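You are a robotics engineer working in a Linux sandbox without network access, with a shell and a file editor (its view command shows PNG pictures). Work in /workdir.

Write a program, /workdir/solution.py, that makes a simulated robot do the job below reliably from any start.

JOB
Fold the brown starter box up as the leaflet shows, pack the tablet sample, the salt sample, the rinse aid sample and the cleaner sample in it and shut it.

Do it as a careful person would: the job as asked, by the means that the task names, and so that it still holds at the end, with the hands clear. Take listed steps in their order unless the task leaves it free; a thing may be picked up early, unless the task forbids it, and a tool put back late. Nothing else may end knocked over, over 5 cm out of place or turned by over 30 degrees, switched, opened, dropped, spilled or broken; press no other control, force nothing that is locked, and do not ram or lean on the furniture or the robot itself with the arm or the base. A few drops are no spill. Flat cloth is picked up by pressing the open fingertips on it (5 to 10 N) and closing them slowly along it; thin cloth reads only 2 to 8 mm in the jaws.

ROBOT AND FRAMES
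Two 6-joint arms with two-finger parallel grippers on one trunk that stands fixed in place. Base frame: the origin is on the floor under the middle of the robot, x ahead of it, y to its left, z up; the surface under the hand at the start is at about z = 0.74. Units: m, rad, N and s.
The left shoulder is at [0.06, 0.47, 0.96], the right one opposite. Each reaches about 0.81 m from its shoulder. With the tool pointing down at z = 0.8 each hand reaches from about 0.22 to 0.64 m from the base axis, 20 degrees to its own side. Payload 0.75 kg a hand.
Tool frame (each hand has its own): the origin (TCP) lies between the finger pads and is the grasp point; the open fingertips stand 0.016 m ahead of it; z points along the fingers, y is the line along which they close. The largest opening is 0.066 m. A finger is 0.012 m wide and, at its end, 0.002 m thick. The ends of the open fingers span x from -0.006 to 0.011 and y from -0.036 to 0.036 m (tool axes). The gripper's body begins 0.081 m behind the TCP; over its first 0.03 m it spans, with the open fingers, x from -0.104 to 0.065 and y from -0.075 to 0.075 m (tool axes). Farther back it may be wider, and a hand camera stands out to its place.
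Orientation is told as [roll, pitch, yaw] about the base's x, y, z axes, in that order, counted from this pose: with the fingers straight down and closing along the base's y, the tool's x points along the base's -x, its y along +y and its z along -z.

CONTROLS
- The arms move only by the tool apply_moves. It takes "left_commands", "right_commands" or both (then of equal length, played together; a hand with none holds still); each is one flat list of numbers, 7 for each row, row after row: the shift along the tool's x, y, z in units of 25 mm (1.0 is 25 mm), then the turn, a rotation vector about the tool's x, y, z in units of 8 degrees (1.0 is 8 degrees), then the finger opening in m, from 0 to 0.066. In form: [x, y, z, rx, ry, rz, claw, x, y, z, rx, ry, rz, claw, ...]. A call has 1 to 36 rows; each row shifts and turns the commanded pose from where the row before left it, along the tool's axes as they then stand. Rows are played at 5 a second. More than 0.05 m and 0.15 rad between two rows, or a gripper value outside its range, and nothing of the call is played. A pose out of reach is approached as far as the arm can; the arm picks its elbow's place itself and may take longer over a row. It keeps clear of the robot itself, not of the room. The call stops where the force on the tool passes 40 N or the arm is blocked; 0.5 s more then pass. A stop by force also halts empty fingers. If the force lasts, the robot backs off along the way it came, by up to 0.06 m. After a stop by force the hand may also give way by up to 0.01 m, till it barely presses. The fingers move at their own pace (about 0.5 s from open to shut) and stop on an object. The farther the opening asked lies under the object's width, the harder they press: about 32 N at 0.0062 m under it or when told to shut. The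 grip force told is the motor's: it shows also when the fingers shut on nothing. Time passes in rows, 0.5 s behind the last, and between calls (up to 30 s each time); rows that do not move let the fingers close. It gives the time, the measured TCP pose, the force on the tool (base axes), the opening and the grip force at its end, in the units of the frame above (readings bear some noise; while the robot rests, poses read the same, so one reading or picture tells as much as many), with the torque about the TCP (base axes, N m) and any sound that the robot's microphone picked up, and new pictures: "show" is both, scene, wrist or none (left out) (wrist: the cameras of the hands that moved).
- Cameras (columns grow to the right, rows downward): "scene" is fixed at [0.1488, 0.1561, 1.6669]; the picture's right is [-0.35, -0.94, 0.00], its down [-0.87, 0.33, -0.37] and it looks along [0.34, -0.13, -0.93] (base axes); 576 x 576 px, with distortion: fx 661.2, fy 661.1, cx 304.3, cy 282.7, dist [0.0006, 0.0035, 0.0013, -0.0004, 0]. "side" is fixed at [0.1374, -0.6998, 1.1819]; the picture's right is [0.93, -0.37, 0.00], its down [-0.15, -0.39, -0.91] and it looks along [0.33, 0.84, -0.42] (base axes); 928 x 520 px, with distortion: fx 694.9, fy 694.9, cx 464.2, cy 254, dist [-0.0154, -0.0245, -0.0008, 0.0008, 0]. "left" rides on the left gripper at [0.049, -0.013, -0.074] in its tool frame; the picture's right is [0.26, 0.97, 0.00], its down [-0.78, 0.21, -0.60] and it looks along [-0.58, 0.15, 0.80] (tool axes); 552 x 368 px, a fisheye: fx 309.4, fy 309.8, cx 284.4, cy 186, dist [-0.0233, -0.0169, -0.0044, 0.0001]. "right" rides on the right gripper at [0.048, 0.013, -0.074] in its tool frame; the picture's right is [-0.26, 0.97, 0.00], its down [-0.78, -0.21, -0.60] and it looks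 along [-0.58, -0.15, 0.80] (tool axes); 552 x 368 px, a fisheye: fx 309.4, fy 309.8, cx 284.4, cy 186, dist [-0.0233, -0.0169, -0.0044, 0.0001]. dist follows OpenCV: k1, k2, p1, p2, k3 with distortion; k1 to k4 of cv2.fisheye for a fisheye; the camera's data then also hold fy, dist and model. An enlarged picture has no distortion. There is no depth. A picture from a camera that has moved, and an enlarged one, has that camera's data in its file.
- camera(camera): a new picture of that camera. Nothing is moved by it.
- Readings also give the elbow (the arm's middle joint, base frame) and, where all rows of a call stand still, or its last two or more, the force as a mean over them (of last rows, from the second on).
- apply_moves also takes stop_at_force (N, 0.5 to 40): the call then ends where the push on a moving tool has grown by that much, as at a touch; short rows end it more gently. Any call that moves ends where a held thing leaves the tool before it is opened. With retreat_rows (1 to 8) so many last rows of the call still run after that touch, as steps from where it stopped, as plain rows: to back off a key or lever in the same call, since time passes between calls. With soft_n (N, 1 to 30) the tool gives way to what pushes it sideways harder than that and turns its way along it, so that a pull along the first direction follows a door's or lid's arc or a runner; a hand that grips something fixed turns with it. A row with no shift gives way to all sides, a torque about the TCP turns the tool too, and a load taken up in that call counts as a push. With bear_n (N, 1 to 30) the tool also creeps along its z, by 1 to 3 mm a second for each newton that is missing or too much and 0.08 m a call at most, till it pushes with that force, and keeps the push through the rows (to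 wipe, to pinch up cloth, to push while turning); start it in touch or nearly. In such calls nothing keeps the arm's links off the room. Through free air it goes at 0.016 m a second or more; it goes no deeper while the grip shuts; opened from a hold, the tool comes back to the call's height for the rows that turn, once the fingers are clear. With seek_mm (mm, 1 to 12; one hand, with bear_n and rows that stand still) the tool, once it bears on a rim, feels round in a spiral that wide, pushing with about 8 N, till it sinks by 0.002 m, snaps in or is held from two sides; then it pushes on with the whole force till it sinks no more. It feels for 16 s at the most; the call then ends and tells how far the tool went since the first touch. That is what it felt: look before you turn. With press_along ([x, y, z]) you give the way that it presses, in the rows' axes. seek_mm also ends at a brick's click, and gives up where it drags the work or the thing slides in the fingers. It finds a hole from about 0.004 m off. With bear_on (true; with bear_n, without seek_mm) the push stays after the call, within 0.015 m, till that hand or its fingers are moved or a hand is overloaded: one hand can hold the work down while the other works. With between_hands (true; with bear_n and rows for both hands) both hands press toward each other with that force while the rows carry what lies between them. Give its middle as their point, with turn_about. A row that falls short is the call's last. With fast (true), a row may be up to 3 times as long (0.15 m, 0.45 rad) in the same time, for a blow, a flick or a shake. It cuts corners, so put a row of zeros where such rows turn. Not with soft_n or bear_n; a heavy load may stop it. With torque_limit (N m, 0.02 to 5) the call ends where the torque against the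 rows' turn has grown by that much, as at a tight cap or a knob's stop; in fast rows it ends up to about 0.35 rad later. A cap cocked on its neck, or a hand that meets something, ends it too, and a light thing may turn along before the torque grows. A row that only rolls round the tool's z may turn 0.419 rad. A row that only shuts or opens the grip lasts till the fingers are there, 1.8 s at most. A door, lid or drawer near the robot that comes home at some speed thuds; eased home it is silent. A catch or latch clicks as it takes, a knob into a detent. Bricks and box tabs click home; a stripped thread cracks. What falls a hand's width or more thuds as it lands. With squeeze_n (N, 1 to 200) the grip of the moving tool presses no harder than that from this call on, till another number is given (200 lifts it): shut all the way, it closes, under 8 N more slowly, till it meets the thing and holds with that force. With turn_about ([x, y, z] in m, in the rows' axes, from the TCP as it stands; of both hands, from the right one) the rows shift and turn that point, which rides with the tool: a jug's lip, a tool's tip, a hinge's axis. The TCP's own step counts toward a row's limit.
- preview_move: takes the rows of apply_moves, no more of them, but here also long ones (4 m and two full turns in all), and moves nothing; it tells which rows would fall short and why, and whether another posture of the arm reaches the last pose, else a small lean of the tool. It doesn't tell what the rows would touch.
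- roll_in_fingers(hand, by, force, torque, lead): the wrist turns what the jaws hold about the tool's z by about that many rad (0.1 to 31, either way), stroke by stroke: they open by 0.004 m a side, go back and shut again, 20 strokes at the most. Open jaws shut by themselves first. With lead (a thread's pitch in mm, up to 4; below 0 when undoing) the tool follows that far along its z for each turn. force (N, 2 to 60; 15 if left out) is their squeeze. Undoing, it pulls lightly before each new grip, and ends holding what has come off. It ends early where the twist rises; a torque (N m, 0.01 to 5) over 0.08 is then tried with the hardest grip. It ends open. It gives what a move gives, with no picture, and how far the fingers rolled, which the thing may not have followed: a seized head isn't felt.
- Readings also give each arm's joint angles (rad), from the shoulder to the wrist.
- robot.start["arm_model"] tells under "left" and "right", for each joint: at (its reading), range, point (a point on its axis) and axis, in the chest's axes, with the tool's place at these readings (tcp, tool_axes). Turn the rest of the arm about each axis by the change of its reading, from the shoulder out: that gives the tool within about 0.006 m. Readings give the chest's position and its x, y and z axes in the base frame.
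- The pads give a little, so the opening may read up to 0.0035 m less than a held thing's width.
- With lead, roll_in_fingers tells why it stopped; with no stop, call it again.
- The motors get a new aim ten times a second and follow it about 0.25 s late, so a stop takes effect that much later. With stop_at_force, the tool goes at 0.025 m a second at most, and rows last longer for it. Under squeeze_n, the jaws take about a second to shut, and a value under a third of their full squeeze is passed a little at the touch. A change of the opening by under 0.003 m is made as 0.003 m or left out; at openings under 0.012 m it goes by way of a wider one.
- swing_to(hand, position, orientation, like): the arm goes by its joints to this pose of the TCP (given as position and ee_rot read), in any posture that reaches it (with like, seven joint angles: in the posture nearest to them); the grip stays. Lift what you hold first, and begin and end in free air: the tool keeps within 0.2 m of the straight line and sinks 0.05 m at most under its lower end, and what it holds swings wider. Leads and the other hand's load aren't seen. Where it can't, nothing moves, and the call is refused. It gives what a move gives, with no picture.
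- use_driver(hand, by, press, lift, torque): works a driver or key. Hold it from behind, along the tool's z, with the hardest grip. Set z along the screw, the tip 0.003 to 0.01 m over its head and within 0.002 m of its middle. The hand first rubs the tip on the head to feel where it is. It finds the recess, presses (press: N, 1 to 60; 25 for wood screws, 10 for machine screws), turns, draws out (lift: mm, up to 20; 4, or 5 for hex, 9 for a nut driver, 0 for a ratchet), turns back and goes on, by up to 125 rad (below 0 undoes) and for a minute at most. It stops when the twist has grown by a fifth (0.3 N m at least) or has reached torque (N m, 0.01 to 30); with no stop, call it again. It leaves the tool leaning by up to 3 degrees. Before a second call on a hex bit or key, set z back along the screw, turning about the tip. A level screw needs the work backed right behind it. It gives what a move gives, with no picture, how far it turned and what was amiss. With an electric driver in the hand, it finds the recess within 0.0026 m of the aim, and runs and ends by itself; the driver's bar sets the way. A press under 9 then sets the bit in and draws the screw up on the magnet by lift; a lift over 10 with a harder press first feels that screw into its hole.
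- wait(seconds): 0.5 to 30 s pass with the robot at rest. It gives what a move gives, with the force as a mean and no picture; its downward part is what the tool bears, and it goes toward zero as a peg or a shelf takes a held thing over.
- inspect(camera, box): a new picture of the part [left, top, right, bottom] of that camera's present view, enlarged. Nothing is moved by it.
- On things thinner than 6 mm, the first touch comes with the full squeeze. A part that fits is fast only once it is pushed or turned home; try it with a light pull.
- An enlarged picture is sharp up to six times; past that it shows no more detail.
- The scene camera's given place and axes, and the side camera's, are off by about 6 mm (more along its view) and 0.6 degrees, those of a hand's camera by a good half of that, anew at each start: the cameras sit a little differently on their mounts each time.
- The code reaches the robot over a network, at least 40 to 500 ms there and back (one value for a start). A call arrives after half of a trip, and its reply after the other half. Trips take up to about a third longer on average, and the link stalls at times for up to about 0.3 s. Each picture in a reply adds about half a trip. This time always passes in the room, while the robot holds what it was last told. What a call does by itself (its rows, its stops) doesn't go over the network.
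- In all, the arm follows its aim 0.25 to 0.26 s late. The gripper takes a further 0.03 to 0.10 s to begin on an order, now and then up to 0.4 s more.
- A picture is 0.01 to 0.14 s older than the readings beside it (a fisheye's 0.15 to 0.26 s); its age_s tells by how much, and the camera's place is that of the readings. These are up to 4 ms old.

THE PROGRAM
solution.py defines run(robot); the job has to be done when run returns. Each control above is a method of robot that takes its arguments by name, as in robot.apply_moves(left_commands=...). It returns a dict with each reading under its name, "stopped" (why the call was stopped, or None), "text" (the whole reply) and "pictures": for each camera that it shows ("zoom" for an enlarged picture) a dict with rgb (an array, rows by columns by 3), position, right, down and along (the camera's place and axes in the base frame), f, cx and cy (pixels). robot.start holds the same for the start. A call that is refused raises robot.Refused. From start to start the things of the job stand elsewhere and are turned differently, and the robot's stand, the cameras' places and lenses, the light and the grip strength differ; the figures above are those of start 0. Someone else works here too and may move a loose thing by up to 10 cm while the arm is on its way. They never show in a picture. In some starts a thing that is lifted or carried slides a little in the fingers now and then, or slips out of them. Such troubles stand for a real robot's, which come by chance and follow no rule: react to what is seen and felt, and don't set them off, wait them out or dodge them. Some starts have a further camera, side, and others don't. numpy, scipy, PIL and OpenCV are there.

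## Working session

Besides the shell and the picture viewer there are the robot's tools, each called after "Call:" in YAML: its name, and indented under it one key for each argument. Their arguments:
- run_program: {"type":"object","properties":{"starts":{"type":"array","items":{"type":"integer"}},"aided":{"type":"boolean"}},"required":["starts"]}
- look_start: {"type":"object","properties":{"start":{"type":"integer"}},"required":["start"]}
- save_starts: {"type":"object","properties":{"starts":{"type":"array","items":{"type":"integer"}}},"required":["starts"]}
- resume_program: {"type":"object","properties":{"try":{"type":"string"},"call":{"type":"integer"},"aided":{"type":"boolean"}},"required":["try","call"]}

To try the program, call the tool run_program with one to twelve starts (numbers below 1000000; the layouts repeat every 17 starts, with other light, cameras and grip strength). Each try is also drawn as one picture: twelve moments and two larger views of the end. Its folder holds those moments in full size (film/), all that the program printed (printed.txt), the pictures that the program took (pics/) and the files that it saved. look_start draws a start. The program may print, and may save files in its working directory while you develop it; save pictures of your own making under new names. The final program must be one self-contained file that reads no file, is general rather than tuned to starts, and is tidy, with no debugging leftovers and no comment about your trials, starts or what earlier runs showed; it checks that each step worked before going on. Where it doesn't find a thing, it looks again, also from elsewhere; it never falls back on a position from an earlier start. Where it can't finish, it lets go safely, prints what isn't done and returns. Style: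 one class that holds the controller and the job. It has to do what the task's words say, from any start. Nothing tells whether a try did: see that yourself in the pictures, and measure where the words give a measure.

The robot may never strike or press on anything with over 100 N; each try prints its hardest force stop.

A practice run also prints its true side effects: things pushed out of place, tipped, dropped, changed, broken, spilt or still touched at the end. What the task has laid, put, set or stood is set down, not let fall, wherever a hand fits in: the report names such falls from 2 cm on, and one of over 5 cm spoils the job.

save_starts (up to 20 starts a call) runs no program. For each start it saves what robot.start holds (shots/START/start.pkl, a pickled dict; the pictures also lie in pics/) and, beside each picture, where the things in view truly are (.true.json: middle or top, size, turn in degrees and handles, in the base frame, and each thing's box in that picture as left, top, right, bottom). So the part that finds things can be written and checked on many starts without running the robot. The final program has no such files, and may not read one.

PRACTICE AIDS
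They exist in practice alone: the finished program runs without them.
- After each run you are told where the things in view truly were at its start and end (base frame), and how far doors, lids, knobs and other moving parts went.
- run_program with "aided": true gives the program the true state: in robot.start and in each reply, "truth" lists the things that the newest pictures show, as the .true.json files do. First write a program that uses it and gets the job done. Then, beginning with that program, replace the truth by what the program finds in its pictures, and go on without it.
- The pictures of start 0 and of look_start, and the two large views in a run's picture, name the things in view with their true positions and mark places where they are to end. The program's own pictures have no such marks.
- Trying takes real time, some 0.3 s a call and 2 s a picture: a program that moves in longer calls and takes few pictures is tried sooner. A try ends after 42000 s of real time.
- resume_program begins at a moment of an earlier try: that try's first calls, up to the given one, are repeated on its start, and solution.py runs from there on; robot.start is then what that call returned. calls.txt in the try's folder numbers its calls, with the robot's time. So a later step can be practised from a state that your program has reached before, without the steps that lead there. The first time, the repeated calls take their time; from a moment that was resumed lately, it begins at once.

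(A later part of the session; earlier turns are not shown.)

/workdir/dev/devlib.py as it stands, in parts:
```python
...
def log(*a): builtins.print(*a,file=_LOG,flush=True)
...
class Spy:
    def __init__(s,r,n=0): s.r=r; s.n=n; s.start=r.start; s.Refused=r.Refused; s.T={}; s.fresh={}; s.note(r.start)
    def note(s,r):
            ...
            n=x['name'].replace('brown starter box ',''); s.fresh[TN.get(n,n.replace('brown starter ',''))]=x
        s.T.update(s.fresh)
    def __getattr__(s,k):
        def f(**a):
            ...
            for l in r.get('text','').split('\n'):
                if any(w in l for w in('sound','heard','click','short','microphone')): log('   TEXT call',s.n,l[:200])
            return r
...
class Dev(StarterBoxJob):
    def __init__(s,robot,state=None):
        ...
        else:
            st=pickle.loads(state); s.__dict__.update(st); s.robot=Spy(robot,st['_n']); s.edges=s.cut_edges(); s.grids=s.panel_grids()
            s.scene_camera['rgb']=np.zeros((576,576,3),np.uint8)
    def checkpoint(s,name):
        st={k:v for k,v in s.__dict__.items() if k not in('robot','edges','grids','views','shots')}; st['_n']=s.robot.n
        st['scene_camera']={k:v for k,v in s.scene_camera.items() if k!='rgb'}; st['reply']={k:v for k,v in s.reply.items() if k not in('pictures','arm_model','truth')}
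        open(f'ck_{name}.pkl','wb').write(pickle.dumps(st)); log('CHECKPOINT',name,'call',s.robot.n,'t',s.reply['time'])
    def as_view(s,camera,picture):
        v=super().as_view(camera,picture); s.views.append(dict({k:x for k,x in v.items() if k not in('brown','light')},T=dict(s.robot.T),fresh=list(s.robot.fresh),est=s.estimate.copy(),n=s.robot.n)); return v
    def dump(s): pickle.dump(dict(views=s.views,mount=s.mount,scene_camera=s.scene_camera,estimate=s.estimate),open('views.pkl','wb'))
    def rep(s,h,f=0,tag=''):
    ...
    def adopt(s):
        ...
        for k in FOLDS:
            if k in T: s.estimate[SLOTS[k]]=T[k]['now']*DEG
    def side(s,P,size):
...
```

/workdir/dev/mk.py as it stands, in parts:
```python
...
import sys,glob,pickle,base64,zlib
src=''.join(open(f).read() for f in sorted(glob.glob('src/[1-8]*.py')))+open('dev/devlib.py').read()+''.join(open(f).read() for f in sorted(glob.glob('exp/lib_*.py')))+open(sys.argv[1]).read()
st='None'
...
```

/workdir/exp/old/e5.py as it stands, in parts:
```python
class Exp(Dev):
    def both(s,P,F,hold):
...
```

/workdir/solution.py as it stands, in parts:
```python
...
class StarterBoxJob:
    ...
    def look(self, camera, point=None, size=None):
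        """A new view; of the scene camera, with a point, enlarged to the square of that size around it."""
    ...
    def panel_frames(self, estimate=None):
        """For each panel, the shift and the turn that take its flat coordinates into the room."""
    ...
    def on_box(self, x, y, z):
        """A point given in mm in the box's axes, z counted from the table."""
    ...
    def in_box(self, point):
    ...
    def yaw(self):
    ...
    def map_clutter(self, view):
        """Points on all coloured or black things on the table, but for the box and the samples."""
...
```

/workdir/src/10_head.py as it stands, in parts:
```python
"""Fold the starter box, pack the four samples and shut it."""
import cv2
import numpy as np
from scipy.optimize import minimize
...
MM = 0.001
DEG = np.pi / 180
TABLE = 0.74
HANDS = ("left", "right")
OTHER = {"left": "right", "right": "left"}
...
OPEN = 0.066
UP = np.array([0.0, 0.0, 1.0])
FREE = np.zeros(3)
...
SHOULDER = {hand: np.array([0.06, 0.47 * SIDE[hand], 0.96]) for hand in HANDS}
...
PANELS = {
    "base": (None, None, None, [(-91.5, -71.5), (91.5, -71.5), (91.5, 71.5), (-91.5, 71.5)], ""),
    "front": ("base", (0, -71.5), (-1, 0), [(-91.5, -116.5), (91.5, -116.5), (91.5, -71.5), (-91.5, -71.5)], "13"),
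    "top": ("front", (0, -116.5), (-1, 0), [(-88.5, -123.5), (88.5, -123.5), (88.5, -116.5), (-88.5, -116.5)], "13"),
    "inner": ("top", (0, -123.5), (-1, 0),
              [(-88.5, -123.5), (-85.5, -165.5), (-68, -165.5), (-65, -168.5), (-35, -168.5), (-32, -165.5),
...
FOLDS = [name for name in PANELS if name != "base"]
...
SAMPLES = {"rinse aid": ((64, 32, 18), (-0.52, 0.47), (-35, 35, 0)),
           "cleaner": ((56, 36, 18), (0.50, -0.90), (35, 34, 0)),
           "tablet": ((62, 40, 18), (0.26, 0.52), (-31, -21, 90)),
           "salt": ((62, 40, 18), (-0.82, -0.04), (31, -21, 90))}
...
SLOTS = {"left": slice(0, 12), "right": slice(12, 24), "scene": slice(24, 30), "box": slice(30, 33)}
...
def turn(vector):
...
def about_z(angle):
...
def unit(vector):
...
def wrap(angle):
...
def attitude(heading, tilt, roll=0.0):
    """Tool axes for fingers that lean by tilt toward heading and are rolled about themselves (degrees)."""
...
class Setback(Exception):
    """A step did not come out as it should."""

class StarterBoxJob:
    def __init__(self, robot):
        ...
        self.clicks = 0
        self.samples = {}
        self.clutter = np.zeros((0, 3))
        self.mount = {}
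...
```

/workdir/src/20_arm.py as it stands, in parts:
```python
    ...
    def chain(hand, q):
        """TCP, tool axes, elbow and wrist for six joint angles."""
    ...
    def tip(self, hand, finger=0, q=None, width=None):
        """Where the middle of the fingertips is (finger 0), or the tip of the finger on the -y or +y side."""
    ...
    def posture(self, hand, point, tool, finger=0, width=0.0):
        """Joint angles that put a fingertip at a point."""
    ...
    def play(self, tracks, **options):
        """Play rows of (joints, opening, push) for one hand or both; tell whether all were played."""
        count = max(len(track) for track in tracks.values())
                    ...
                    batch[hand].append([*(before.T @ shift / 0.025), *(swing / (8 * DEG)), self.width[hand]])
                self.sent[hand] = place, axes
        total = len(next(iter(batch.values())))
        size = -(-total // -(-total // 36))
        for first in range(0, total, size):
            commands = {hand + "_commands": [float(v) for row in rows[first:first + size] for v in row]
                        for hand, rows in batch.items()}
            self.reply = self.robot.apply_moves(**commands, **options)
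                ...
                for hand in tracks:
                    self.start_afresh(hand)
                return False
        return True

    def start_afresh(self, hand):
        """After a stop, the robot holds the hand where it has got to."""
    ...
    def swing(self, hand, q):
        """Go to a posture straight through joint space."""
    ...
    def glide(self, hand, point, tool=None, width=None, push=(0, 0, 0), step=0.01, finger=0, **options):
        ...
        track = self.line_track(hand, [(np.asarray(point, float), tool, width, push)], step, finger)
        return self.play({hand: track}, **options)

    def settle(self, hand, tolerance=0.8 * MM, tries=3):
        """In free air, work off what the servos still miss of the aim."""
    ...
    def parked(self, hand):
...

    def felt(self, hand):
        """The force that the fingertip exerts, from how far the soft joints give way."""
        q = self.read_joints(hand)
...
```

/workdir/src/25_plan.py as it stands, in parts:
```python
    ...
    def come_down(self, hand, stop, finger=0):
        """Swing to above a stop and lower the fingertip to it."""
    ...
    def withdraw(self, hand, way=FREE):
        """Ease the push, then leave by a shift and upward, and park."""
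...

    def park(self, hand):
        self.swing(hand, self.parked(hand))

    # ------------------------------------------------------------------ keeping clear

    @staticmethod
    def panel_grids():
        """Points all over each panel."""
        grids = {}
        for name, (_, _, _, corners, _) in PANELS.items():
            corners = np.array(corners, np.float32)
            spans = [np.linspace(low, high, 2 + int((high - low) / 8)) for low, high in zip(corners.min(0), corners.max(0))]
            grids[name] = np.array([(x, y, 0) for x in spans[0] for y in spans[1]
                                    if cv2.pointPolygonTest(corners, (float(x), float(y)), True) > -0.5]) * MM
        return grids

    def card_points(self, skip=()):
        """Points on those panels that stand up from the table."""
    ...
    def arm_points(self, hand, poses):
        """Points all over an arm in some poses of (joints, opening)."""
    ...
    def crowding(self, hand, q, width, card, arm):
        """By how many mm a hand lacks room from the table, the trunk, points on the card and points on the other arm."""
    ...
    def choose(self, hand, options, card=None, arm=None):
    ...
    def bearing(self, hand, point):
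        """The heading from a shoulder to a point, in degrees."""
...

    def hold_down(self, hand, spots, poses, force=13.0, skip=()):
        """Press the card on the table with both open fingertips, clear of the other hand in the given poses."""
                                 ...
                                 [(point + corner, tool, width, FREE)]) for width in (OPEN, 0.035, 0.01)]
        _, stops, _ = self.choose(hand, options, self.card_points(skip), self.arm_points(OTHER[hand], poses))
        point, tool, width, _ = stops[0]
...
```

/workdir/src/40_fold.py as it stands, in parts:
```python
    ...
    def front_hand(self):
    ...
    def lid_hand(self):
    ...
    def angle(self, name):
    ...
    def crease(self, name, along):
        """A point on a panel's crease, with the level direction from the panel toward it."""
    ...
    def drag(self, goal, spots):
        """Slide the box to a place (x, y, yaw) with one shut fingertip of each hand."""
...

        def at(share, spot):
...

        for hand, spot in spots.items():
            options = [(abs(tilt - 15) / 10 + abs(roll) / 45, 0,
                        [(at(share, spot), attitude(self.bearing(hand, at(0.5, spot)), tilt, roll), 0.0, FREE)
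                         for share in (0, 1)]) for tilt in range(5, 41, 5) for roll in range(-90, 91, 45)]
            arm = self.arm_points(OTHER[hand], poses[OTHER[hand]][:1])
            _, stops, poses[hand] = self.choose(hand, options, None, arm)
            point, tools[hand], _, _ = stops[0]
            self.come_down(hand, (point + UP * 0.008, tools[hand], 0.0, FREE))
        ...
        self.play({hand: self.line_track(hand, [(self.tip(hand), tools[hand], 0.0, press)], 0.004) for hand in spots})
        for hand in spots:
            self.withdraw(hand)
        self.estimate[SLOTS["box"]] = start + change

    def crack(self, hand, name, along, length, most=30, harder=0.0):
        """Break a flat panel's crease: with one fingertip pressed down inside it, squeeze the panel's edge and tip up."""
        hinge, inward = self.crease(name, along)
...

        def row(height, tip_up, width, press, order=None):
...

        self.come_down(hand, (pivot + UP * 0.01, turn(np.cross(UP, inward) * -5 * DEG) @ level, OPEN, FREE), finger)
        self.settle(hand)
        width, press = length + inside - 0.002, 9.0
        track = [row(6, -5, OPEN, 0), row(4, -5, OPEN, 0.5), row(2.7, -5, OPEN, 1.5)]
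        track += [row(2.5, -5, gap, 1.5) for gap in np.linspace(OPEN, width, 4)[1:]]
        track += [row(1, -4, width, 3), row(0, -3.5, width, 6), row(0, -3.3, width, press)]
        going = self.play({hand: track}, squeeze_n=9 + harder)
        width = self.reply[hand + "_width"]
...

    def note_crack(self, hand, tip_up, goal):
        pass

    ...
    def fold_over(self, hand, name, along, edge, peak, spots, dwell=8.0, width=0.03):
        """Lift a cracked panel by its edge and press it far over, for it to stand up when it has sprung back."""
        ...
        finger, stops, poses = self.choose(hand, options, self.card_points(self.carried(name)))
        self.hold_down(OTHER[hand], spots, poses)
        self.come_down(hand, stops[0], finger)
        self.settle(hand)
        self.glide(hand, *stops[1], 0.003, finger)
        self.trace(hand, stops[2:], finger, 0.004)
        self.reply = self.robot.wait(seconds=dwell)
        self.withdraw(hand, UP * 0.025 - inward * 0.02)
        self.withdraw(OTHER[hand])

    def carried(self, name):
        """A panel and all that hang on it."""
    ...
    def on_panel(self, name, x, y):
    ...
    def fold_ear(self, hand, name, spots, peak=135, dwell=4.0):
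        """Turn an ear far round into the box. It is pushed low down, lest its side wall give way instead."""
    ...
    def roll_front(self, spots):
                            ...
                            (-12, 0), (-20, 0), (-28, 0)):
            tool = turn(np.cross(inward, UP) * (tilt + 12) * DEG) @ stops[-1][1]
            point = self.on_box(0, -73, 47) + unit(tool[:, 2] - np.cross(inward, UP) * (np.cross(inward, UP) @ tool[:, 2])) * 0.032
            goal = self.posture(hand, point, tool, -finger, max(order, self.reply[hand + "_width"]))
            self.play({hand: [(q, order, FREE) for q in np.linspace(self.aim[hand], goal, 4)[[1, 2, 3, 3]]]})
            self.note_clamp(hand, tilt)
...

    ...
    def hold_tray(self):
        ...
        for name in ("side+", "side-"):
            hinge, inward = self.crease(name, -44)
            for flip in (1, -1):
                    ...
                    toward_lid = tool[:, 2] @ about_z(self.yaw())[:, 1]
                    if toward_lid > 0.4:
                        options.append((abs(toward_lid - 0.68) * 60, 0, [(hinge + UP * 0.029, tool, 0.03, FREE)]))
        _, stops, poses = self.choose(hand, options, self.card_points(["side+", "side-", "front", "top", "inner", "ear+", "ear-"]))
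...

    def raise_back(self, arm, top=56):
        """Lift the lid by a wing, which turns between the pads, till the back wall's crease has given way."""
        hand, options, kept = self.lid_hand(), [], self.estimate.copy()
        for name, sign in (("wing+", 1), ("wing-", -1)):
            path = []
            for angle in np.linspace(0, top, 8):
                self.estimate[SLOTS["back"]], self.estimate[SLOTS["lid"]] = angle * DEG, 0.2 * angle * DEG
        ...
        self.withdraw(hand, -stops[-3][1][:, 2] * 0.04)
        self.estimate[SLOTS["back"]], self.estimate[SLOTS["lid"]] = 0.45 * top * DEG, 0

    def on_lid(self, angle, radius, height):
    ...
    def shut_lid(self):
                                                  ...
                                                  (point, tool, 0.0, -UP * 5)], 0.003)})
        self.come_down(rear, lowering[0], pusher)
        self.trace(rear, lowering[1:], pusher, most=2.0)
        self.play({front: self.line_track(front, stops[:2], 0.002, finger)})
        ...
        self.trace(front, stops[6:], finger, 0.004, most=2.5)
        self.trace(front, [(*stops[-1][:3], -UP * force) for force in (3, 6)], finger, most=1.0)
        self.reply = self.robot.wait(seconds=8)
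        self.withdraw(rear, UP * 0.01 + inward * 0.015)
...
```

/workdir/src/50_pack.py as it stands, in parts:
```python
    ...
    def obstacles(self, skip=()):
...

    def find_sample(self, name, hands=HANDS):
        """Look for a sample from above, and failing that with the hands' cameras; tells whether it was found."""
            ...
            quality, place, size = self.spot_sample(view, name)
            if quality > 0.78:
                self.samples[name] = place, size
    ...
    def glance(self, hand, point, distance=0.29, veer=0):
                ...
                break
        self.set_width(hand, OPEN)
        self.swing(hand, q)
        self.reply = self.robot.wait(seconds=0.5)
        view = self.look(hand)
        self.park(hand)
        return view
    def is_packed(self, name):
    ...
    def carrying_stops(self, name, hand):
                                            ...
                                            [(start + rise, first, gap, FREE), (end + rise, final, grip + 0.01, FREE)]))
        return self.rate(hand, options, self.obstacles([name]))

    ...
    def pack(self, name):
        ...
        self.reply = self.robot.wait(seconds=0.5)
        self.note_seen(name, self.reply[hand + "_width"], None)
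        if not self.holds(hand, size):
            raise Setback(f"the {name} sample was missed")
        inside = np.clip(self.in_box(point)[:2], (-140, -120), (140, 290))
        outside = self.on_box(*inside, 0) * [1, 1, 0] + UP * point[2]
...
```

```bash
cd /workdir; python3 - <<'E'
import re
s=open('src/10_head.py').read()
s=s.replace('''class StarterBoxJob:''','''class Unfinished(Exception):
    """A step could not be done, for all its tries."""


class StarterBoxJob:''')
s=s.replace("        self.samples = {}\n","        self.tries = Counter()\n        self.doubtful = []\n        self.samples = {}\n")
s=s.replace("import cv2\n","from collections import Counter\n\nimport cv2\n")
open('src/10_head.py','w').write(s)

s=open('src/20_arm.py').read()
s=s.replace('''                    self.start_afresh(hand)
                return False
        return True
''','''                    self.start_afresh(hand)
                if self.reply["stopped"]:
                    raise Setback(self.reply["stopped"])
                return
''')
s=s.replace('''for one hand or both; tell whether all were played."""''','''for one hand or both."""''')
s=s.replace("        return self.play({hand: track}, **options)","        self.play({hand: track}, **options)")
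s=s.replace('''        self.sent[hand] = place, axes

    def set_width''','''        self.sent[hand] = place, axes
        if self.reply["stopped"]:
            self.start_afresh(hand)
            raise Setback(self.reply["stopped"])

    def set_width''')
a=s.index('\n    def felt'); s=s[:a]
open('src/20_arm.py','w').write(s)

s=open('src/25_plan.py').read()
s=s.replace("self.choose(hand, options, self.card_points(skip), self.arm_points(OTHER[hand], poses))","self.choose(hand, options, self.obstacles(), self.arm_points(OTHER[hand], poses))").replace("force=13.0, skip=()","force=13.0")
s=s.replace('''    def park(self, hand):
        self.swing(hand, self.parked(hand))
''','''    def park(self, hand):
        if np.abs(self.aim[hand] - self.parked(hand)).max() > 0.01:
            self.swing(hand, self.parked(hand))

    def back_off(self):
        """Let go of whatever the hands hold or press, and take them out of the way."""
        for hand in sorted(HANDS, key=lambda hand: np.linalg.norm(self.push[hand]))* 2:
            try:
                if self.tip(hand)[2] < TABLE + 0.19:
                    self.set_width(hand, min(self.reply[hand + "_width"] + 0.012, OPEN))
                    self.withdraw(hand, -self.chain(hand, self.aim[hand])[1][:, 2] * 0.03)
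                self.park(hand)
            except (Setback, self.robot.Refused):
                self.start_afresh(hand)
''').replace("))* 2","))  * 2".replace("  "," "))
open('src/25_plan.py','w').write(s)

s=open('src/40_fold.py').read()
s=s.replace("self.card_points(","self.obstacles(")
s=s.replace('''            options = [(abs(tilt - 15) / 10 + abs(roll) / 45, 0,
                        [(at(share, spot), attitude(self.bearing(hand, at(0.5, spot)), tilt, roll), 0.0, FREE)
                         for share in (0, 1)]) for tilt in range(5, 41, 5) for roll in range(-90, 91, 45)]
            arm = self.arm_points(OTHER[hand], poses[OTHER[hand]][:1])
            _, stops, poses[hand] = self.choose(hand, options, None, arm)
''','''            options, card, arm = [], self.obstacles(), self.arm_points(OTHER[hand], poses[OTHER[hand]][:1])
            for tilt in range(5, 46, 5):
                for roll in range(-90, 91, 45):
                    tool = attitude(self.bearing(hand, at(0.5, spot)), tilt, roll)
                    lacks = self.crowding(hand, self.posture(hand, at(0, spot), tool), 0.0, card, arm)
                    options.append((abs(tilt - 15) / 10 + abs(roll) / 45 + 2 * lacks.sum(), 0,
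                                    [(at(share, spot), tool, 0.0, FREE) for share in (0, 1)]))
            _, stops, poses[hand] = self.choose(hand, options)
''')
s=s.replace('''        for hand in spots:
            self.withdraw(hand)
        self.estimate[SLOTS["box"]] = start + change
''','''        self.estimate[SLOTS["box"]] = start + change
        for hand in spots:
            self.withdraw(hand)
''')
a=s.index("        going = self.play({hand: track}, squeeze_n=9"); b=s.index("    def note_crack")
s=s[:a]+'''        self.doubtful = [name]
        self.play({hand: track}, squeeze_n=9 + harder)
        width = self.reply[hand + "_width"]
        self.play({hand: [row(0, -3.3, width - less * MM, press, width - 0.012) for less in (1, 1.5, 2, 2)]})
        goal = press + harder + (7 if inward @ (pivot - SHOULDER[hand]) < 0 else 0)
        tipped = -3.3
        for tip_up in range(0, most + 1, 6):
            width = self.reply[hand + "_width"]
            self.play({hand: [row(0, tipped + (tip_up - tipped) * share, width, press + (goal - press) * share,
                                  width - 0.01) for share in (0.25, 0.5, 0.75, 1)]})
            self.note_crack(hand, tip_up, goal)
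            tipped, press = tip_up, goal
            goal = np.clip(press + (27 - np.linalg.norm(self.reply[hand + "_contact_force"])) * 0.4, 8, 20)
            if self.reply[hand + "_width"] < width - 0.004 and self.reply[hand + "_grip_force"] < 1.5:
                break
        else:
            self.reply = self.robot.wait(seconds=2.5)
        self.play({hand: [row(0, tipped, width, 9, width - 0.01), row(0, tipped, min(width + 0.005, OPEN), 5),
                          row(0, 0.8 * tipped, min(width + 0.01, OPEN), 2.5), row(1, 0.6 * tipped, OPEN, 0),
                          row(3, 0.4 * tipped, OPEN, 0), row(6, 0.2 * tipped, OPEN, 0), row(12, 0, OPEN, 0)]})
        self.estimate[SLOTS[name]] = 25 * DEG
        self.withdraw(hand)

'''+s[b:]
s=s.replace('''        self.settle(hand)
        self.glide(hand, *stops[1], 0.003, finger)
''','''        self.settle(hand)
        self.doubtful = self.carried(name)
        self.glide(hand, *stops[1], 0.003, finger)
''')
s=s.replace('''        self.withdraw(hand, UP * 0.025 - inward * 0.02)
''','''        self.estimate[SLOTS[name]] = 0.58 * peak * DEG
        self.withdraw(hand, UP * 0.025 - inward * 0.02)
''')
s=s.replace('''        self.come_down(hand, stops[0], finger)
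        self.trace(hand, stops[1:], finger, most=3.0)
''','''        self.doubtful = self.carried(PANELS[name][0])
        self.come_down(hand, stops[0], finger)
        self.trace(hand, stops[1:], finger, most=3.0)
        self.estimate[SLOTS[name]] = 0.58 * peak * DEG
''')
s=s.replace('''        self.hold_down(OTHER[hand], spots, poses)
        self.come_down(hand, stops[0], finger)
        self.play({hand: [(self.aim[hand], stops[0][2], FREE)]}, squeeze_n=200)
        self.trace(hand, stops[1:], finger)
        clicks = self.clicks
''','''        poses.append((self.posture(hand, *clamping(-28), -finger, 0.012), 0.012))
        self.hold_down(OTHER[hand], spots, poses)
        self.doubtful = ["side+", "side-", "ear+", "ear-", *self.carried("front")]
        self.come_down(hand, stops[0], finger)
        self.play({hand: [(self.aim[hand], stops[0][2], FREE)]}, squeeze_n=200)
        clicks = self.clicks
        self.trace(hand, stops[1:], finger)
''')
s=s.replace('''        poses.append((self.posture(hand, *clamping(-28)''','''
        def clamping(tilt):
            tool = turn(np.cross(inward, UP) * (tilt + 12) * DEG) @ stops[-1][1]
            along = np.cross(inward, UP)
            return self.on_box(0, -73, 47) + unit(tool[:, 2] - along * (along @ tool[:, 2])) * 0.032, tool

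        poses.append((self.posture(hand, *clamping(-28)''')
s=s.replace('''            tool = turn(np.cross(inward, UP) * (tilt + 12) * DEG) @ stops[-1][1]
            point = self.on_box(0, -73, 47) + unit(tool[:, 2] - np.cross(inward, UP) * (np.cross(inward, UP) @ tool[:, 2])) * 0.032
            goal = self.posture(hand, point, tool, -finger, max(order, self.reply[hand + "_width"]))
''','''            goal = self.posture(hand, *clamping(tilt), -finger, max(order, self.reply[hand + "_width"]))
''')
s=s.replace('''        self.set_width(hand, OPEN)
        self.withdraw(hand)
        self.withdraw(OTHER[hand])
        return self.clicks >= clicks + 2
''','''        self.set_width(hand, 0.035)
        self.glide(hand, self.on_box(0, -68, 30), clamping(0)[1])
        for name in self.doubtful:
            self.estimate[SLOTS[name]] = 90 * DEG
        self.withdraw(hand)
        self.withdraw(OTHER[hand])
''')
s=s.replace("self.crease(name, -44)","self.crease(name, -18)").replace("if toward_lid > 0.4:","if toward_lid > 0.3:").replace("abs(toward_lid - 0.68) * 60","abs(toward_lid - 0.55) * 40")
s=s.replace('''self.obstacles(["side+", "side-", "front", "top", "inner", "ear+", "ear-"]))''','''self.obstacles(["side+", "side-"]))''')
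s=s.replace('''    def raise_back(self, arm, top=56):''','''    def raise_back(self, top):''')
s=s.replace('''        hand, options, kept = self.lid_hand(), [], self.estimate.copy()
''','''        hand, options, kept = self.lid_hand(), [], self.estimate.copy()
        arm = self.arm_points(OTHER[hand], self.hold_tray())
        self.doubtful = ["rear+", "rear-", *self.carried("back")]
''')
s=s.replace("for angle in np.linspace(0, top, 8):","for angle in np.linspace(self.angle(\"back\"), top, 8):")
s=s.replace('''            path = []
''','''            path, self.estimate = [], kept.copy()
''')
s=s.replace('''        self.estimate[SLOTS["back"]], self.estimate[SLOTS["lid"]] = 0.45 * top * DEG, 0
''','''        self.estimate[SLOTS["back"]] = 0.5 * top * DEG
        self.set_width(OTHER[hand], 0.02)
        self.withdraw(OTHER[hand])
''')
s=s.replace('''        self.trace(front, [(*stops[-1][:3], -UP * force) for force in (3, 6)], finger, most=1.0)
''','''        self.estimate[SLOTS["back"]] = self.estimate[SLOTS["lid"]] = self.estimate[SLOTS["flap"]] = 90 * DEG
''')
s=s.replace('''        self.come_down(rear, lowering[0], pusher)
''','''        self.doubtful = ["rear+", "rear-", *self.carried("back")]
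        self.come_down(rear, lowering[0], pusher)
''')
open('src/40_fold.py','w').write(s)

s=open('src/50_pack.py').read()
s=s.replace('''        self.note_seen(name, self.reply[hand + "_width"], None)
        if not self.holds(hand, size):
            raise Setback(f"the {name} sample slipped out")
''','')
s=s.replace('''        self.note_seen(name, self.reply[hand + "_width"], None)
''','')
s=s.replace("def find_sample(self, name, hands=HANDS)","def find_sample(self, name)").replace("quality > 0.78","quality > 0.72")
open('src/50_pack.py','w').write(s)
E
cat > src/60_job.py <<'E'

    # ------------------------------------------------------------------ the job

    def check(self):
        """See from above and from both hands where the box lies now and how its doubtful panels stand."""
        card = self.footprint()
        middle = (card.min(0) + card.max(0)) / 2
        views = [self.look("scene", middle, 2 * np.linalg.norm(card - middle, axis=1).max() + 0.06)]
        frames = self.panel_frames()
        centres = [frames[name][0] + frames[name][1] @ self.grids[name].mean(0) for name in self.doubtful]
        for hand in HANDS if centres else ():
            views.append(self.glance(hand, (np.mean(centres, 0) + self.on_box(0, 0, 0) * 0.4) / 1.4))
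        self.fit_box(views, self.doubtful)
        self.doubtful = []

    def fit_box(self, views, names):
        pass

    def attempt(self, what):
        """How often something has been tried before; it counts as tried once more."""
        self.tries[what] += 1
        return self.tries[what] - 1

    def persist(self, what, done, act, *details, moves=9):
        """Make one move after another, with a look after each, till the step is seen to be done."""
        for _ in range(moves):
            if done():
                return
            try:
                act(*details)
            except (Setback, self.robot.Refused) as setback:
                print(f"{what}: {setback}")
                self.back_off()
            self.check()
        if not done():
            raise Unfinished(what)

    def bring(self, x, y, front_room, lid_room):
        """Slide the box square to the robot and near x, y (y toward its front), keeping some room beyond both ends.

        Tells whether it had to be moved."""
        side, place = self.near(), self.estimate[SLOTS["box"]]
        beside = side * self.clutter[np.abs(self.clutter[:, 0] - x) < 0.14, 1]
        low, high = beside[beside < -0.1].max(initial=-1) + lid_room, beside[beside > 0.1].min(initial=1) - front_room
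        low, high = min(low, (low + high) / 2), max(high, (low + high) / 2)
        goal = np.array([x, side * np.clip(y, low, high), np.pi * (side > 0)])
        if (abs(place[0] - x) < 0.012 and abs(place[1] - goal[1]) < 0.025 and abs(wrap(place[2] - goal[2])) < 5 * DEG
                and low - 0.01 < side * place[1] < high + 0.01):
            return False
        self.drag(goal, {self.front_hand(): (0, -90 if self.angle("front") < 5 else 10), self.lid_hand(): (0, 175)})
        return True

    def raise_side(self, name, x):
        sign, hand = (1 if name.endswith("+") else -1), self.front_hand()
        if self.bring(x, 0.01, 0.185 if x < 0.37 else 0.22, 0.3):
            return
        if self.angle(name) < 12:
            return self.crack(hand, name, -35, 0.045, harder=min(self.attempt(("crack", name)), 3))
        spots = [(abs(y + 10) / 8 + abs(x - 30) / 30, (-sign * x, y)) for x in (0, 25) for y in (-20, 0, 20, 40)]
        self.fold_over(hand, name, -35, self.on_panel(name, sign * 136.5, -35),
                       min(155 + 8 * self.attempt(("fold", name)), 175), spots)

    def turn_ear(self, name):
        hand, end = (self.front_hand(), -1) if name.startswith("ear") else (self.lid_hand(), 1)
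        if not self.bring(0.395, 0.01, 0.22, 0.3):
            spots = [(abs(y) / 20 + abs(x) / 30, (x, -end * y)) for x in (-25, 0, 25) for y in (0, 20, 40)]
            self.fold_ear(hand, name, spots, min(135 + 8 * self.attempt(("fold", name)), 155))

    def close_front(self):
        hand = self.front_hand()
        if self.angle("front") < 30 and self.bring(0.395, 0.01, 0.22, 0.3):
            return
        if self.on_panel("inner", 0, -165.5)[2] < TABLE + 0.0095:
            self.crack(hand, "inner", 0, 0.042, 36, min(self.attempt(("crack", "inner")), 3))
        elif self.angle("front") < 30:
            self.fold_over(hand, "front", 0, self.on_panel("inner", 0, -165.5), 100,
                           [(abs(y + 10) / 8, (0, y)) for y in range(-10, 31, 10)], 4)
        else:
            self.roll_front([(abs(y - 40) / 8 + abs(x) / 10, (x, y)) for x in (-15, 0, 15) for y in (40, 50, 58)])

    def raise_wing(self, name, x):
        sign, hand = (1 if name.endswith("+") else -1), self.lid_hand()
        if self.bring(x, 0.07, 0.095, 0.335):
            return
        if self.angle(name) < 12:
            return self.crack(hand, name, 196, 0.0375, harder=min(self.attempt(("crack", name)), 3))
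        spots = [(abs(x - 20) / 10 + abs(y - 170) / 15, (-sign * x, y)) for x in (-20, 0, 25, 50) for y in range(130, 176, 15)]
        self.fold_over(hand, name, 196, self.on_panel(name, sign * 124.5, 196),
                       min(163 + 8 * self.attempt(("fold", name)), 180), spots)

    def raise_flap(self):
        """The flap is left short of square: its spring against the front wall is what holds the lid shut."""
        hand = self.lid_hand()
        if self.bring(0.385, 0.055, 0.095, 0.335):
            return
        if self.angle("flap") < 12:
            return self.crack(hand, "flap", 0, 0.0365, harder=min(self.attempt(("crack", "flap")), 3))
        spots = [(abs(x) / 10 + abs(y - 180) / 15, (x, y)) for x in (-25, 0, 25) for y in range(130, 176, 15)]
        self.fold_over(hand, "flap", 0, self.on_panel("flap", 0, 286), 115 + 8 * self.attempt(("fold", "flap")), spots, 4)

    def pack_sample(self, name):
        try:
            if name in self.samples:
                self.pack(name)
        except (Setback, self.robot.Refused) as setback:
            print(f"packing the {name} sample: {setback}")
            self.back_off()
        self.find_sample(name)

    def close_lid(self):
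        if self.angle("back") < 22:
            self.raise_back(70)
        else:
            self.shut_lid()

    def survey_table(self):
        for name in SAMPLES:
            self.find_sample(name)
        self.map_clutter(self.look("scene"))

    def fold_tray(self):
        near, far = ("+", "-")[::self.near()]
        for name, x in (("side" + far, 0.345), ("side" + near, 0.395)):
            self.persist("raising the side walls", lambda: self.angle(name) > 80, self.raise_side, name, x)
        for name in ("ear" + far, "ear" + near, "rear" + far, "rear" + near):
            self.persist("turning the ears in", lambda: self.angle(name) > 62, self.turn_ear, name)
        self.persist("rolling the front wall over",
                     lambda: self.angle("front") > 80 and self.angle("top") + self.angle("inner") > 170, self.close_front)

    def fold_lid(self):
        near, far = ("+", "-")[::self.near()]
        for name, x in (("wing" + near, 0.4), ("wing" + far, 0.365)):
            self.persist("raising the lid's wings", lambda: self.angle(name) > 89, self.raise_wing, name, x)
        self.persist("raising the lid's flap", lambda: self.angle("flap") > 50, self.raise_flap)

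    def fill(self):
        self.survey_table()
        for name in list(SAMPLES) * 2:
            self.find_sample(name)
            self.persist(f"packing the {name} sample", lambda: self.is_packed(name), self.pack_sample, name)

    def shut(self):
        self.persist("shutting the lid", lambda: self.angle("back") + self.angle("lid") > 172, self.close_lid, moves=5)

    def work(self):
        self.calibrate()
        self.survey_table()
        self.fold_tray()
        self.fold_lid()
        self.fill()
        self.shut()
E
cat > exp/lib_a.py <<'E'
class Base(Dev):
    verbose=0; only=None; cracks=False; aided=True
    def __init__(s,*a): super().__init__(*a); s.notes=[]; s.checks=[]; s.ops=getattr(s,'ops',0)
    def note_choice(s,hand,cost,finger,stops,poses,lacks):
        if cost>15 and cost<250 or lacks.sum()>4: s.notes.append('%s%.0f%s'%(hand[0],cost,lacks.round().astype(int).tolist() if lacks.sum()>1 else ''))
    def peek(s,P=None,size=.2):
        s.look('scene',s.on_box(0,0,0) if P is None else P,size); f=s.robot.fresh
        return {k:round(x['now']) for k,x in f.items() if 'now' in x and abs(x['now'])>1.5 and (s.only is None or k in s.only)}
    def trace(s,hand,stops,finger=0,step=.005,most=5.0,extra=FREE):
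        for st in stops:
            extra=super().trace(hand,[st],finger,step,most,extra)
            if s.verbose>2: s.side(st[0],.2)
            if s.verbose: log('    ',s.in_box(st[0]).round(0),'lag',((st[0]-s.tip(hand,finger))@about_z(s.yaw())/MM).round(0),'x',(extra@about_z(s.yaw())).round(1),'w%.0f'%(s.reply[hand+'_width']*1e3),s.peek(st[0]) if s.verbose>1 else '')
        if s.aided and s.doubtful: s.notes.append('held '+' '.join('%s%d'%kv for kv in s.peek(stops[-1][0]).items() if kv[0] in s.doubtful))
        return extra
    def note_crack(s,h,a,P):
        if s.cracks: log('    crack',a,'P%.0f'%P,'w%.1f'%(s.reply[h+'_width']*1e3),'g%.0f'%s.reply[h+'_grip_force'],'F%.0f'%np.linalg.norm(s.reply[h+'_contact_force']),s.in_box(s.tip(h)).round(0))
    def note_clamp(s,h,t): s.notes.append('%d:%.0f'%(t,s.reply[h+'_width']*1e3))
    def note_seen(s,n,q,p): s.notes.append('seen %.2f %s'%(q,None if p is None else ((p-s.samples[n][0])*[1e3,1e3,57]).round().astype(int).tolist()))
    def fit_box(s,views,names):
        before=s.estimate.copy(); s.robot.look_near(s); s.adopt()
        s.checks.append(dict(views=[i for i,v in enumerate(s.views) if any(v['rgb'] is w['rgb'] for w in views)],names=list(names),before=before,truth=s.estimate.copy(),fresh=set(s.robot.recent),op=s.op,samples=dict(s.samples)))
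        s.robot.recent=set(); b=s.estimate[SLOTS['box']]; d=(b-before[SLOTS['box']]); d[2]=wrap(d[2])
        log('%2d c%d t%.0f %s'%(s.ops,s.robot.n,s.reply['time'],s.op),'|',' '.join(s.notes),'=>',' '.join('%s%.0f'%(k,s.angle(k)) for k in FOLDS if abs(s.estimate-s.last)[SLOTS[k]]>2*DEG),'@%.0f,%.0f,%.0f'%(b[0]*1e3,b[1]*1e3,b[2]/DEG) if s.op=='drag' or np.abs(d*[1e3,1e3,100]).max()>2.5 else '','d%s'%(d*[1e3,1e3,57]).round().astype(int).tolist() if np.abs(d*[1e3,1e3,100]).max()>2.5 else '')
        s.notes=[]; s.op=''
    def check(s):
        super().check(); s.last=s.estimate.copy(); s.checkpoint(str(s.ops)); s.ops+=1
    def calibrate(s):
        super().calibrate(); s.last=s.estimate.copy(); s.op='cal'; s.check()
    def back_off(s): s.notes.append('BACKOFF'); super().back_off()
def _tag(name):
    def f(s,*a,**k):
        s.op=' '.join([name]+[str(x) for x in a if isinstance(x,str) and x not in HANDS]); return getattr(StarterBoxJob,name)(s,*a,**k)
    setattr(Base,name,f)
for _n in('drag','crack','fold_over','fold_ear','roll_front','pack','pull_sample','raise_back','shut_lid'): _tag(_n)
def print(*a): log('   PRINT',*a)
E
python3 - <<'E'
s=open('dev/devlib.py').read()
s=s.replace("s.T={}; s.fresh={}; s.note(r.start)","s.T={}; s.fresh={}; s.recent=set(); s.note(r.start)\n    def look_near(s,j): pass")
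s=s.replace("        s.T.update(s.fresh)","        s.T.update(s.fresh); s.recent|=set(s.fresh)")
s=s.replace("if k not in('robot','edges','grids','views','shots')}; st['_n']=s.robot.n","if k not in('robot','edges','grids','views','shots','checks')}; st['_n']=s.robot.n; st['_T']=s.robot.T")
s=s.replace("; log('CHECKPOINT',name,'call',s.robot.n,'t',s.reply['time'])","")
s=s.replace("s.robot=Spy(robot,st['_n']);","s.robot=Spy(robot,st['_n']); s.robot.T={**st.get('_T',{}),**s.robot.T};")
s=s.replace("estimate=s.estimate),open","estimate=s.estimate,checks=getattr(s,'checks',[])),open")
s=s.replace("            if k in T: s.estimate","            if k in s.robot.recent: s.estimate")
s=s.replace("if any(w in l for w in('sound','heard','click','short','microphone'))","if any(w in l for w in('sound','heard','click','short','microphone','reach'))")
open('dev/devlib.py','w').write(s)
s=open('exp/lib_a.py').read()
s=s.replace("    def check(s):\n        super().check()","    def check(s):\n        s.robot.recent=set(); super().check()")
open('exp/lib_a.py','w').write(s)
E
cat > exp/all.py <<'E'
class Exp(Base):
    def main(s):
        if not s.ops: s.calibrate(); s.survey_table()
        if s.angle('wing+')<12 and s.angle('wing-')<12: s.fold_tray()
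        if s.angle('back')<10: s.fold_lid(); s.fill()
        s.shut(); log('DONE')
E
cat > dev/logs.sh <<'E'
#!/bin/bash
# logs.sh n [width]
cd /workdir; for d in $(ls -d runs/* | tail -$1); do echo "== $d"; cut -c1-${2:-200} $d/log.txt; done
E
chmod +x dev/logs.sh; python3 dev/mk.py exp/all.py; python3 -m pyflakes solution.py 2>&1 | head
```

```text
python3.13: No module named pyflakes
```

Call:
run_program:
  starts: [3,5]
  aided: true

```text
start 3: the program ran to its end; ended at 1153 s after 727 calls; force stops 2, the hardest at 40 N; side effects: none; picture: runs/057_start3/film.png
truly, at the start (base frame, m): brown starter box middle [0.395, -0.025, 0.741], turned 179.0 degrees; tablet sample middle [0.606, -0.083, 0.749], turned 175.0 degrees; brown starter box inside top [0.395, -0.026, 0.743], turned 179.0 degrees; salt sample middle [0.604, 0.042, 0.749], turned -166.0 degrees; rinse aid sample middle [0.677, -0.167, 0.749], turned -104.0 degrees; cleaner sample middle [0.595, -0.258, 0.749], turned 136.0 degrees; brown starter box front wall middle [0.396, 0.07, 0.741], turned to -0.0 degrees (shut 90.0, open 0.0); brown starter box wall top middle [0.396, 0.096, 0.741], turned to -0.0 degrees (shut 90.0, open 0.0); brown starter box right front ear middle [0.282, 0.074, 0.741], turned to -0.0 degrees (shut 90.0, open 0.0); brown starter box lid middle [0.392, -0.208, 0.741], turned to -0.0 degrees (shut 90.0, open 0.0); brown starter box inner wall middle [0.397, 0.121, 0.741], turned to 0.0 degrees (shut 90.0, open 0.0); brown starter box right side middle [0.28, -0.023, 0.741], turned to 0.0 degrees (shut 90.0, open 0.0); brown starter box lid flap middle [0.391, -0.292, 0.741], turned to 0.0 degrees (shut 90.0, open 0.0); brown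 starter box right lid wing middle [0.288, -0.209, 0.741], turned to 0.0 degrees (shut 90.0, open 0.0); brown starter box back wall middle [0.393, -0.119, 0.741], turned to -0.0 degrees (shut 90.0, open 0.0); brass hose adapter middle [0.358, 0.212, 0.759], turned -90.0 degrees
truly, at the end (base frame, m): brown starter box middle [0.404, -0.017, 0.741], turned -179.0 degrees; tablet sample middle [0.606, -0.083, 0.749], turned 175.0 degrees; brown starter box inside top [0.404, -0.019, 0.743], turned -179.0 degrees; salt sample middle [0.604, 0.042, 0.749], turned -166.0 degrees; rinse aid sample middle [0.677, -0.167, 0.749], turned -104.0 degrees; cleaner sample middle [0.595, -0.258, 0.749], turned 136.0 degrees; green flow restrictor middle [0.353, 0.33, 0.746], turned -90.0 degrees; inlet valve body middle [0.452, 0.44, 0.765], turned -90.0 degrees; yellow strainer middle [0.348, 0.275, 0.75], turned -90.0 degrees; orange coil middle [0.446, 0.311, 0.755], turned -95.0 degrees; bamboo tray middle [0.423, -0.563, 0.751], turned -90.0 degrees; brown starter box lid flap middle [0.41, -0.285, 0.742], turned to 0.0 degrees (shut 90.0, open 0.0); brass hose adapter middle [0.358, 0.212, 0.759], turned -90.0 degrees; plunger block middle [0.433, 0.61, 0.748], turned -90.0 degrees; brown starter box right lid wing middle [0.304, -0.205, 0.742], turned to 0.0 degrees (shut 90.0, open 0.0); blue coil middle [0.44, 0.231, 0.755], turned -84.0 degrees
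truly, parts that move: brown starter box front wall turns from 90 (shut) to 0 (open) degrees: -0 at the start, -0.1 to 94.4 on the way, 28.6 at the end; brown starter box wall top turns from 90 (shut) to 0 (open) degrees: -0 at the start, -0 to 80.5 on the way, 33.5 at the end; brown starter box right front ear turns from 90 (shut) to 0 (open) degrees: -0 at the start, -4.1 to 136.9 on the way, 79.5 at the end; brown starter box lid turns from 90 (shut) to 0 (open) degrees: -0 at the start, -0.7 to -0 on the way, -0.7 at the end; brown starter box inner wall turns from 90 (shut) to 0 (open) degrees: 0 at the start, -0.2 to 93.7 on the way, 42.1 at the end; brown starter box right side turns from 90 (shut) to 0 (open) degrees: 0 at the start, 0 to 136.4 on the way, 79.3 at the end; brown starter box lid flap turns from 90 (shut) to 0 (open) degrees: 0 at the start, 0 to 0 on the way, 0 at the end; brown starter box right lid wing turns from 90 (shut) to 0 (open) degrees: 0 at the start, 0 to 0 on the way, 0 at the end
EXC

start 5: the program ran to its end; ended at 1149 s after 683 calls; force stops 2, the hardest at 40 N; side effects: none; picture: runs/057_start5/film.png
truly, at the start (base frame, m): brown starter box middle [0.378, -0.123, 0.741], turned -1.0 degrees; tablet sample middle [0.614, 0.151, 0.749], turned -50.0 degrees; brown starter box inside top [0.378, -0.122, 0.743], turned -1.0 degrees; salt sample middle [0.561, 0.038, 0.749], turned -157.0 degrees; rinse aid sample middle [0.602, -0.102, 0.749], turned -140.0 degrees; cleaner sample middle [0.658, -0.312, 0.749], turned -125.0 degrees; brown starter box inner wall middle [0.376, -0.269, 0.741], turned to 0.0 degrees (shut 90.0, open 0.0); brown starter box wall top middle [0.376, -0.244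, 0.741], turned to -0.0 degrees (shut 90.0, open 0.0); brown starter box front wall middle [0.377, -0.218, 0.741], turned to -0.0 degrees (shut 90.0, open 0.0); brown starter box right front ear middle [0.491, -0.221, 0.741], turned to -0.0 degrees (shut 90.0, open 0.0); brown starter box left lid wing middle [0.276, 0.064, 0.741], turned to 0.0 degrees (shut 90.0, open 0.0); brown starter box left front ear middle [0.263, -0.219, 0.741], turned to -0.0 degrees (shut 90.0, open 0.0); brown starter box lid middle [0.38, 0.06, 0.741], turned to 0.0 degrees (shut 90.0, open 0.0); brown starter box left back ear middle [0.265, -0.029, 0.741], turned to 0.0 degrees (shut 90.0, open 0.0); brown starter box right side middle [0.492, -0.125, 0.741], turned to 0.0 degrees (shut 90.0, open 0.0); brown starter box lid flap middle [0.38, 0.144, 0.741], turned to 0.0 degrees (shut 90.0, open 0.0)
truly, at the end (base frame, m): brown starter box middle [0.405, -0.101, 0.742], turned 1.0 degrees; tablet sample middle [0.614, 0.151, 0.749], turned -50.0 degrees; brown starter box inside top [0.405, -0.099, 0.743], turned 1.0 degrees; salt sample middle [0.553, -0.035, 0.749], turned -158.0 degrees; rinse aid sample middle [0.602, -0.102, 0.749], turned -140.0 degrees; cleaner sample middle [0.658, -0.312, 0.749], turned -125.0 degrees; green flow restrictor middle [0.353, 0.33, 0.746], turned -90.0 degrees; inlet valve body middle [0.452, 0.44, 0.765], turned -90.0 degrees; yellow strainer middle [0.348, 0.275, 0.75], turned -90.0 degrees; orange coil middle [0.446, 0.311, 0.755], turned -95.0 degrees; bamboo tray middle [0.423, -0.563, 0.751], turned -90.0 degrees; steel plunger middle [0.433, 0.588, 0.765], turned -90.0 degrees; brass hose adapter middle [0.356, 0.218, 0.759], turned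 -99.0 degrees; plunger block middle [0.433, 0.61, 0.748], turned -90.0 degrees; brown starter box left front ear middle [0.334, -0.181, 0.771], turned to 68.8 degrees (shut 90.0, open 0.0); brown starter box wall top middle [0.408, -0.214, 0.751], turned to 133.0 degrees (shut 90.0, open 0.0)
truly, parts that move: brown starter box inner wall turns from 90 (shut) to 0 (open) degrees: 0 at the start, -0.1 to 71.2 on the way, 48.7 at the end; brown starter box wall top turns from 90 (shut) to 0 (open) degrees: -0 at the start, -0 to 142.9 on the way, 133 at the end; brown starter box front wall turns from 90 (shut) to 0 (open) degrees: -0 at the start, -0.1 to 93.9 on the way, 9.7 at the end; brown starter box right front ear turns from 90 (shut) to 0 (open) degrees: -0 at the start, -30.6 to 130.4 on the way, 75.6 at the end; brown starter box left lid wing turns from 90 (shut) to 0 (open) degrees: 0 at the start, 0 to 0.1 on the way, 0.1 at the end; brown starter box left front ear turns from 90 (shut) to 0 (open) degrees: -0 at the start, -28.1 to 130.5 on the way, 68.8 at the end; brown starter box lid turns from 90 (shut) to 0 (open) degrees: 0 at the start, -0.1 to 0 on the way, 0 at the end; brown starter box left back ear turns from 90 (shut) to 0 (open) degrees: 0 at the start, -28 to 137.2 on the way, 64.3 at the end
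EXC
```

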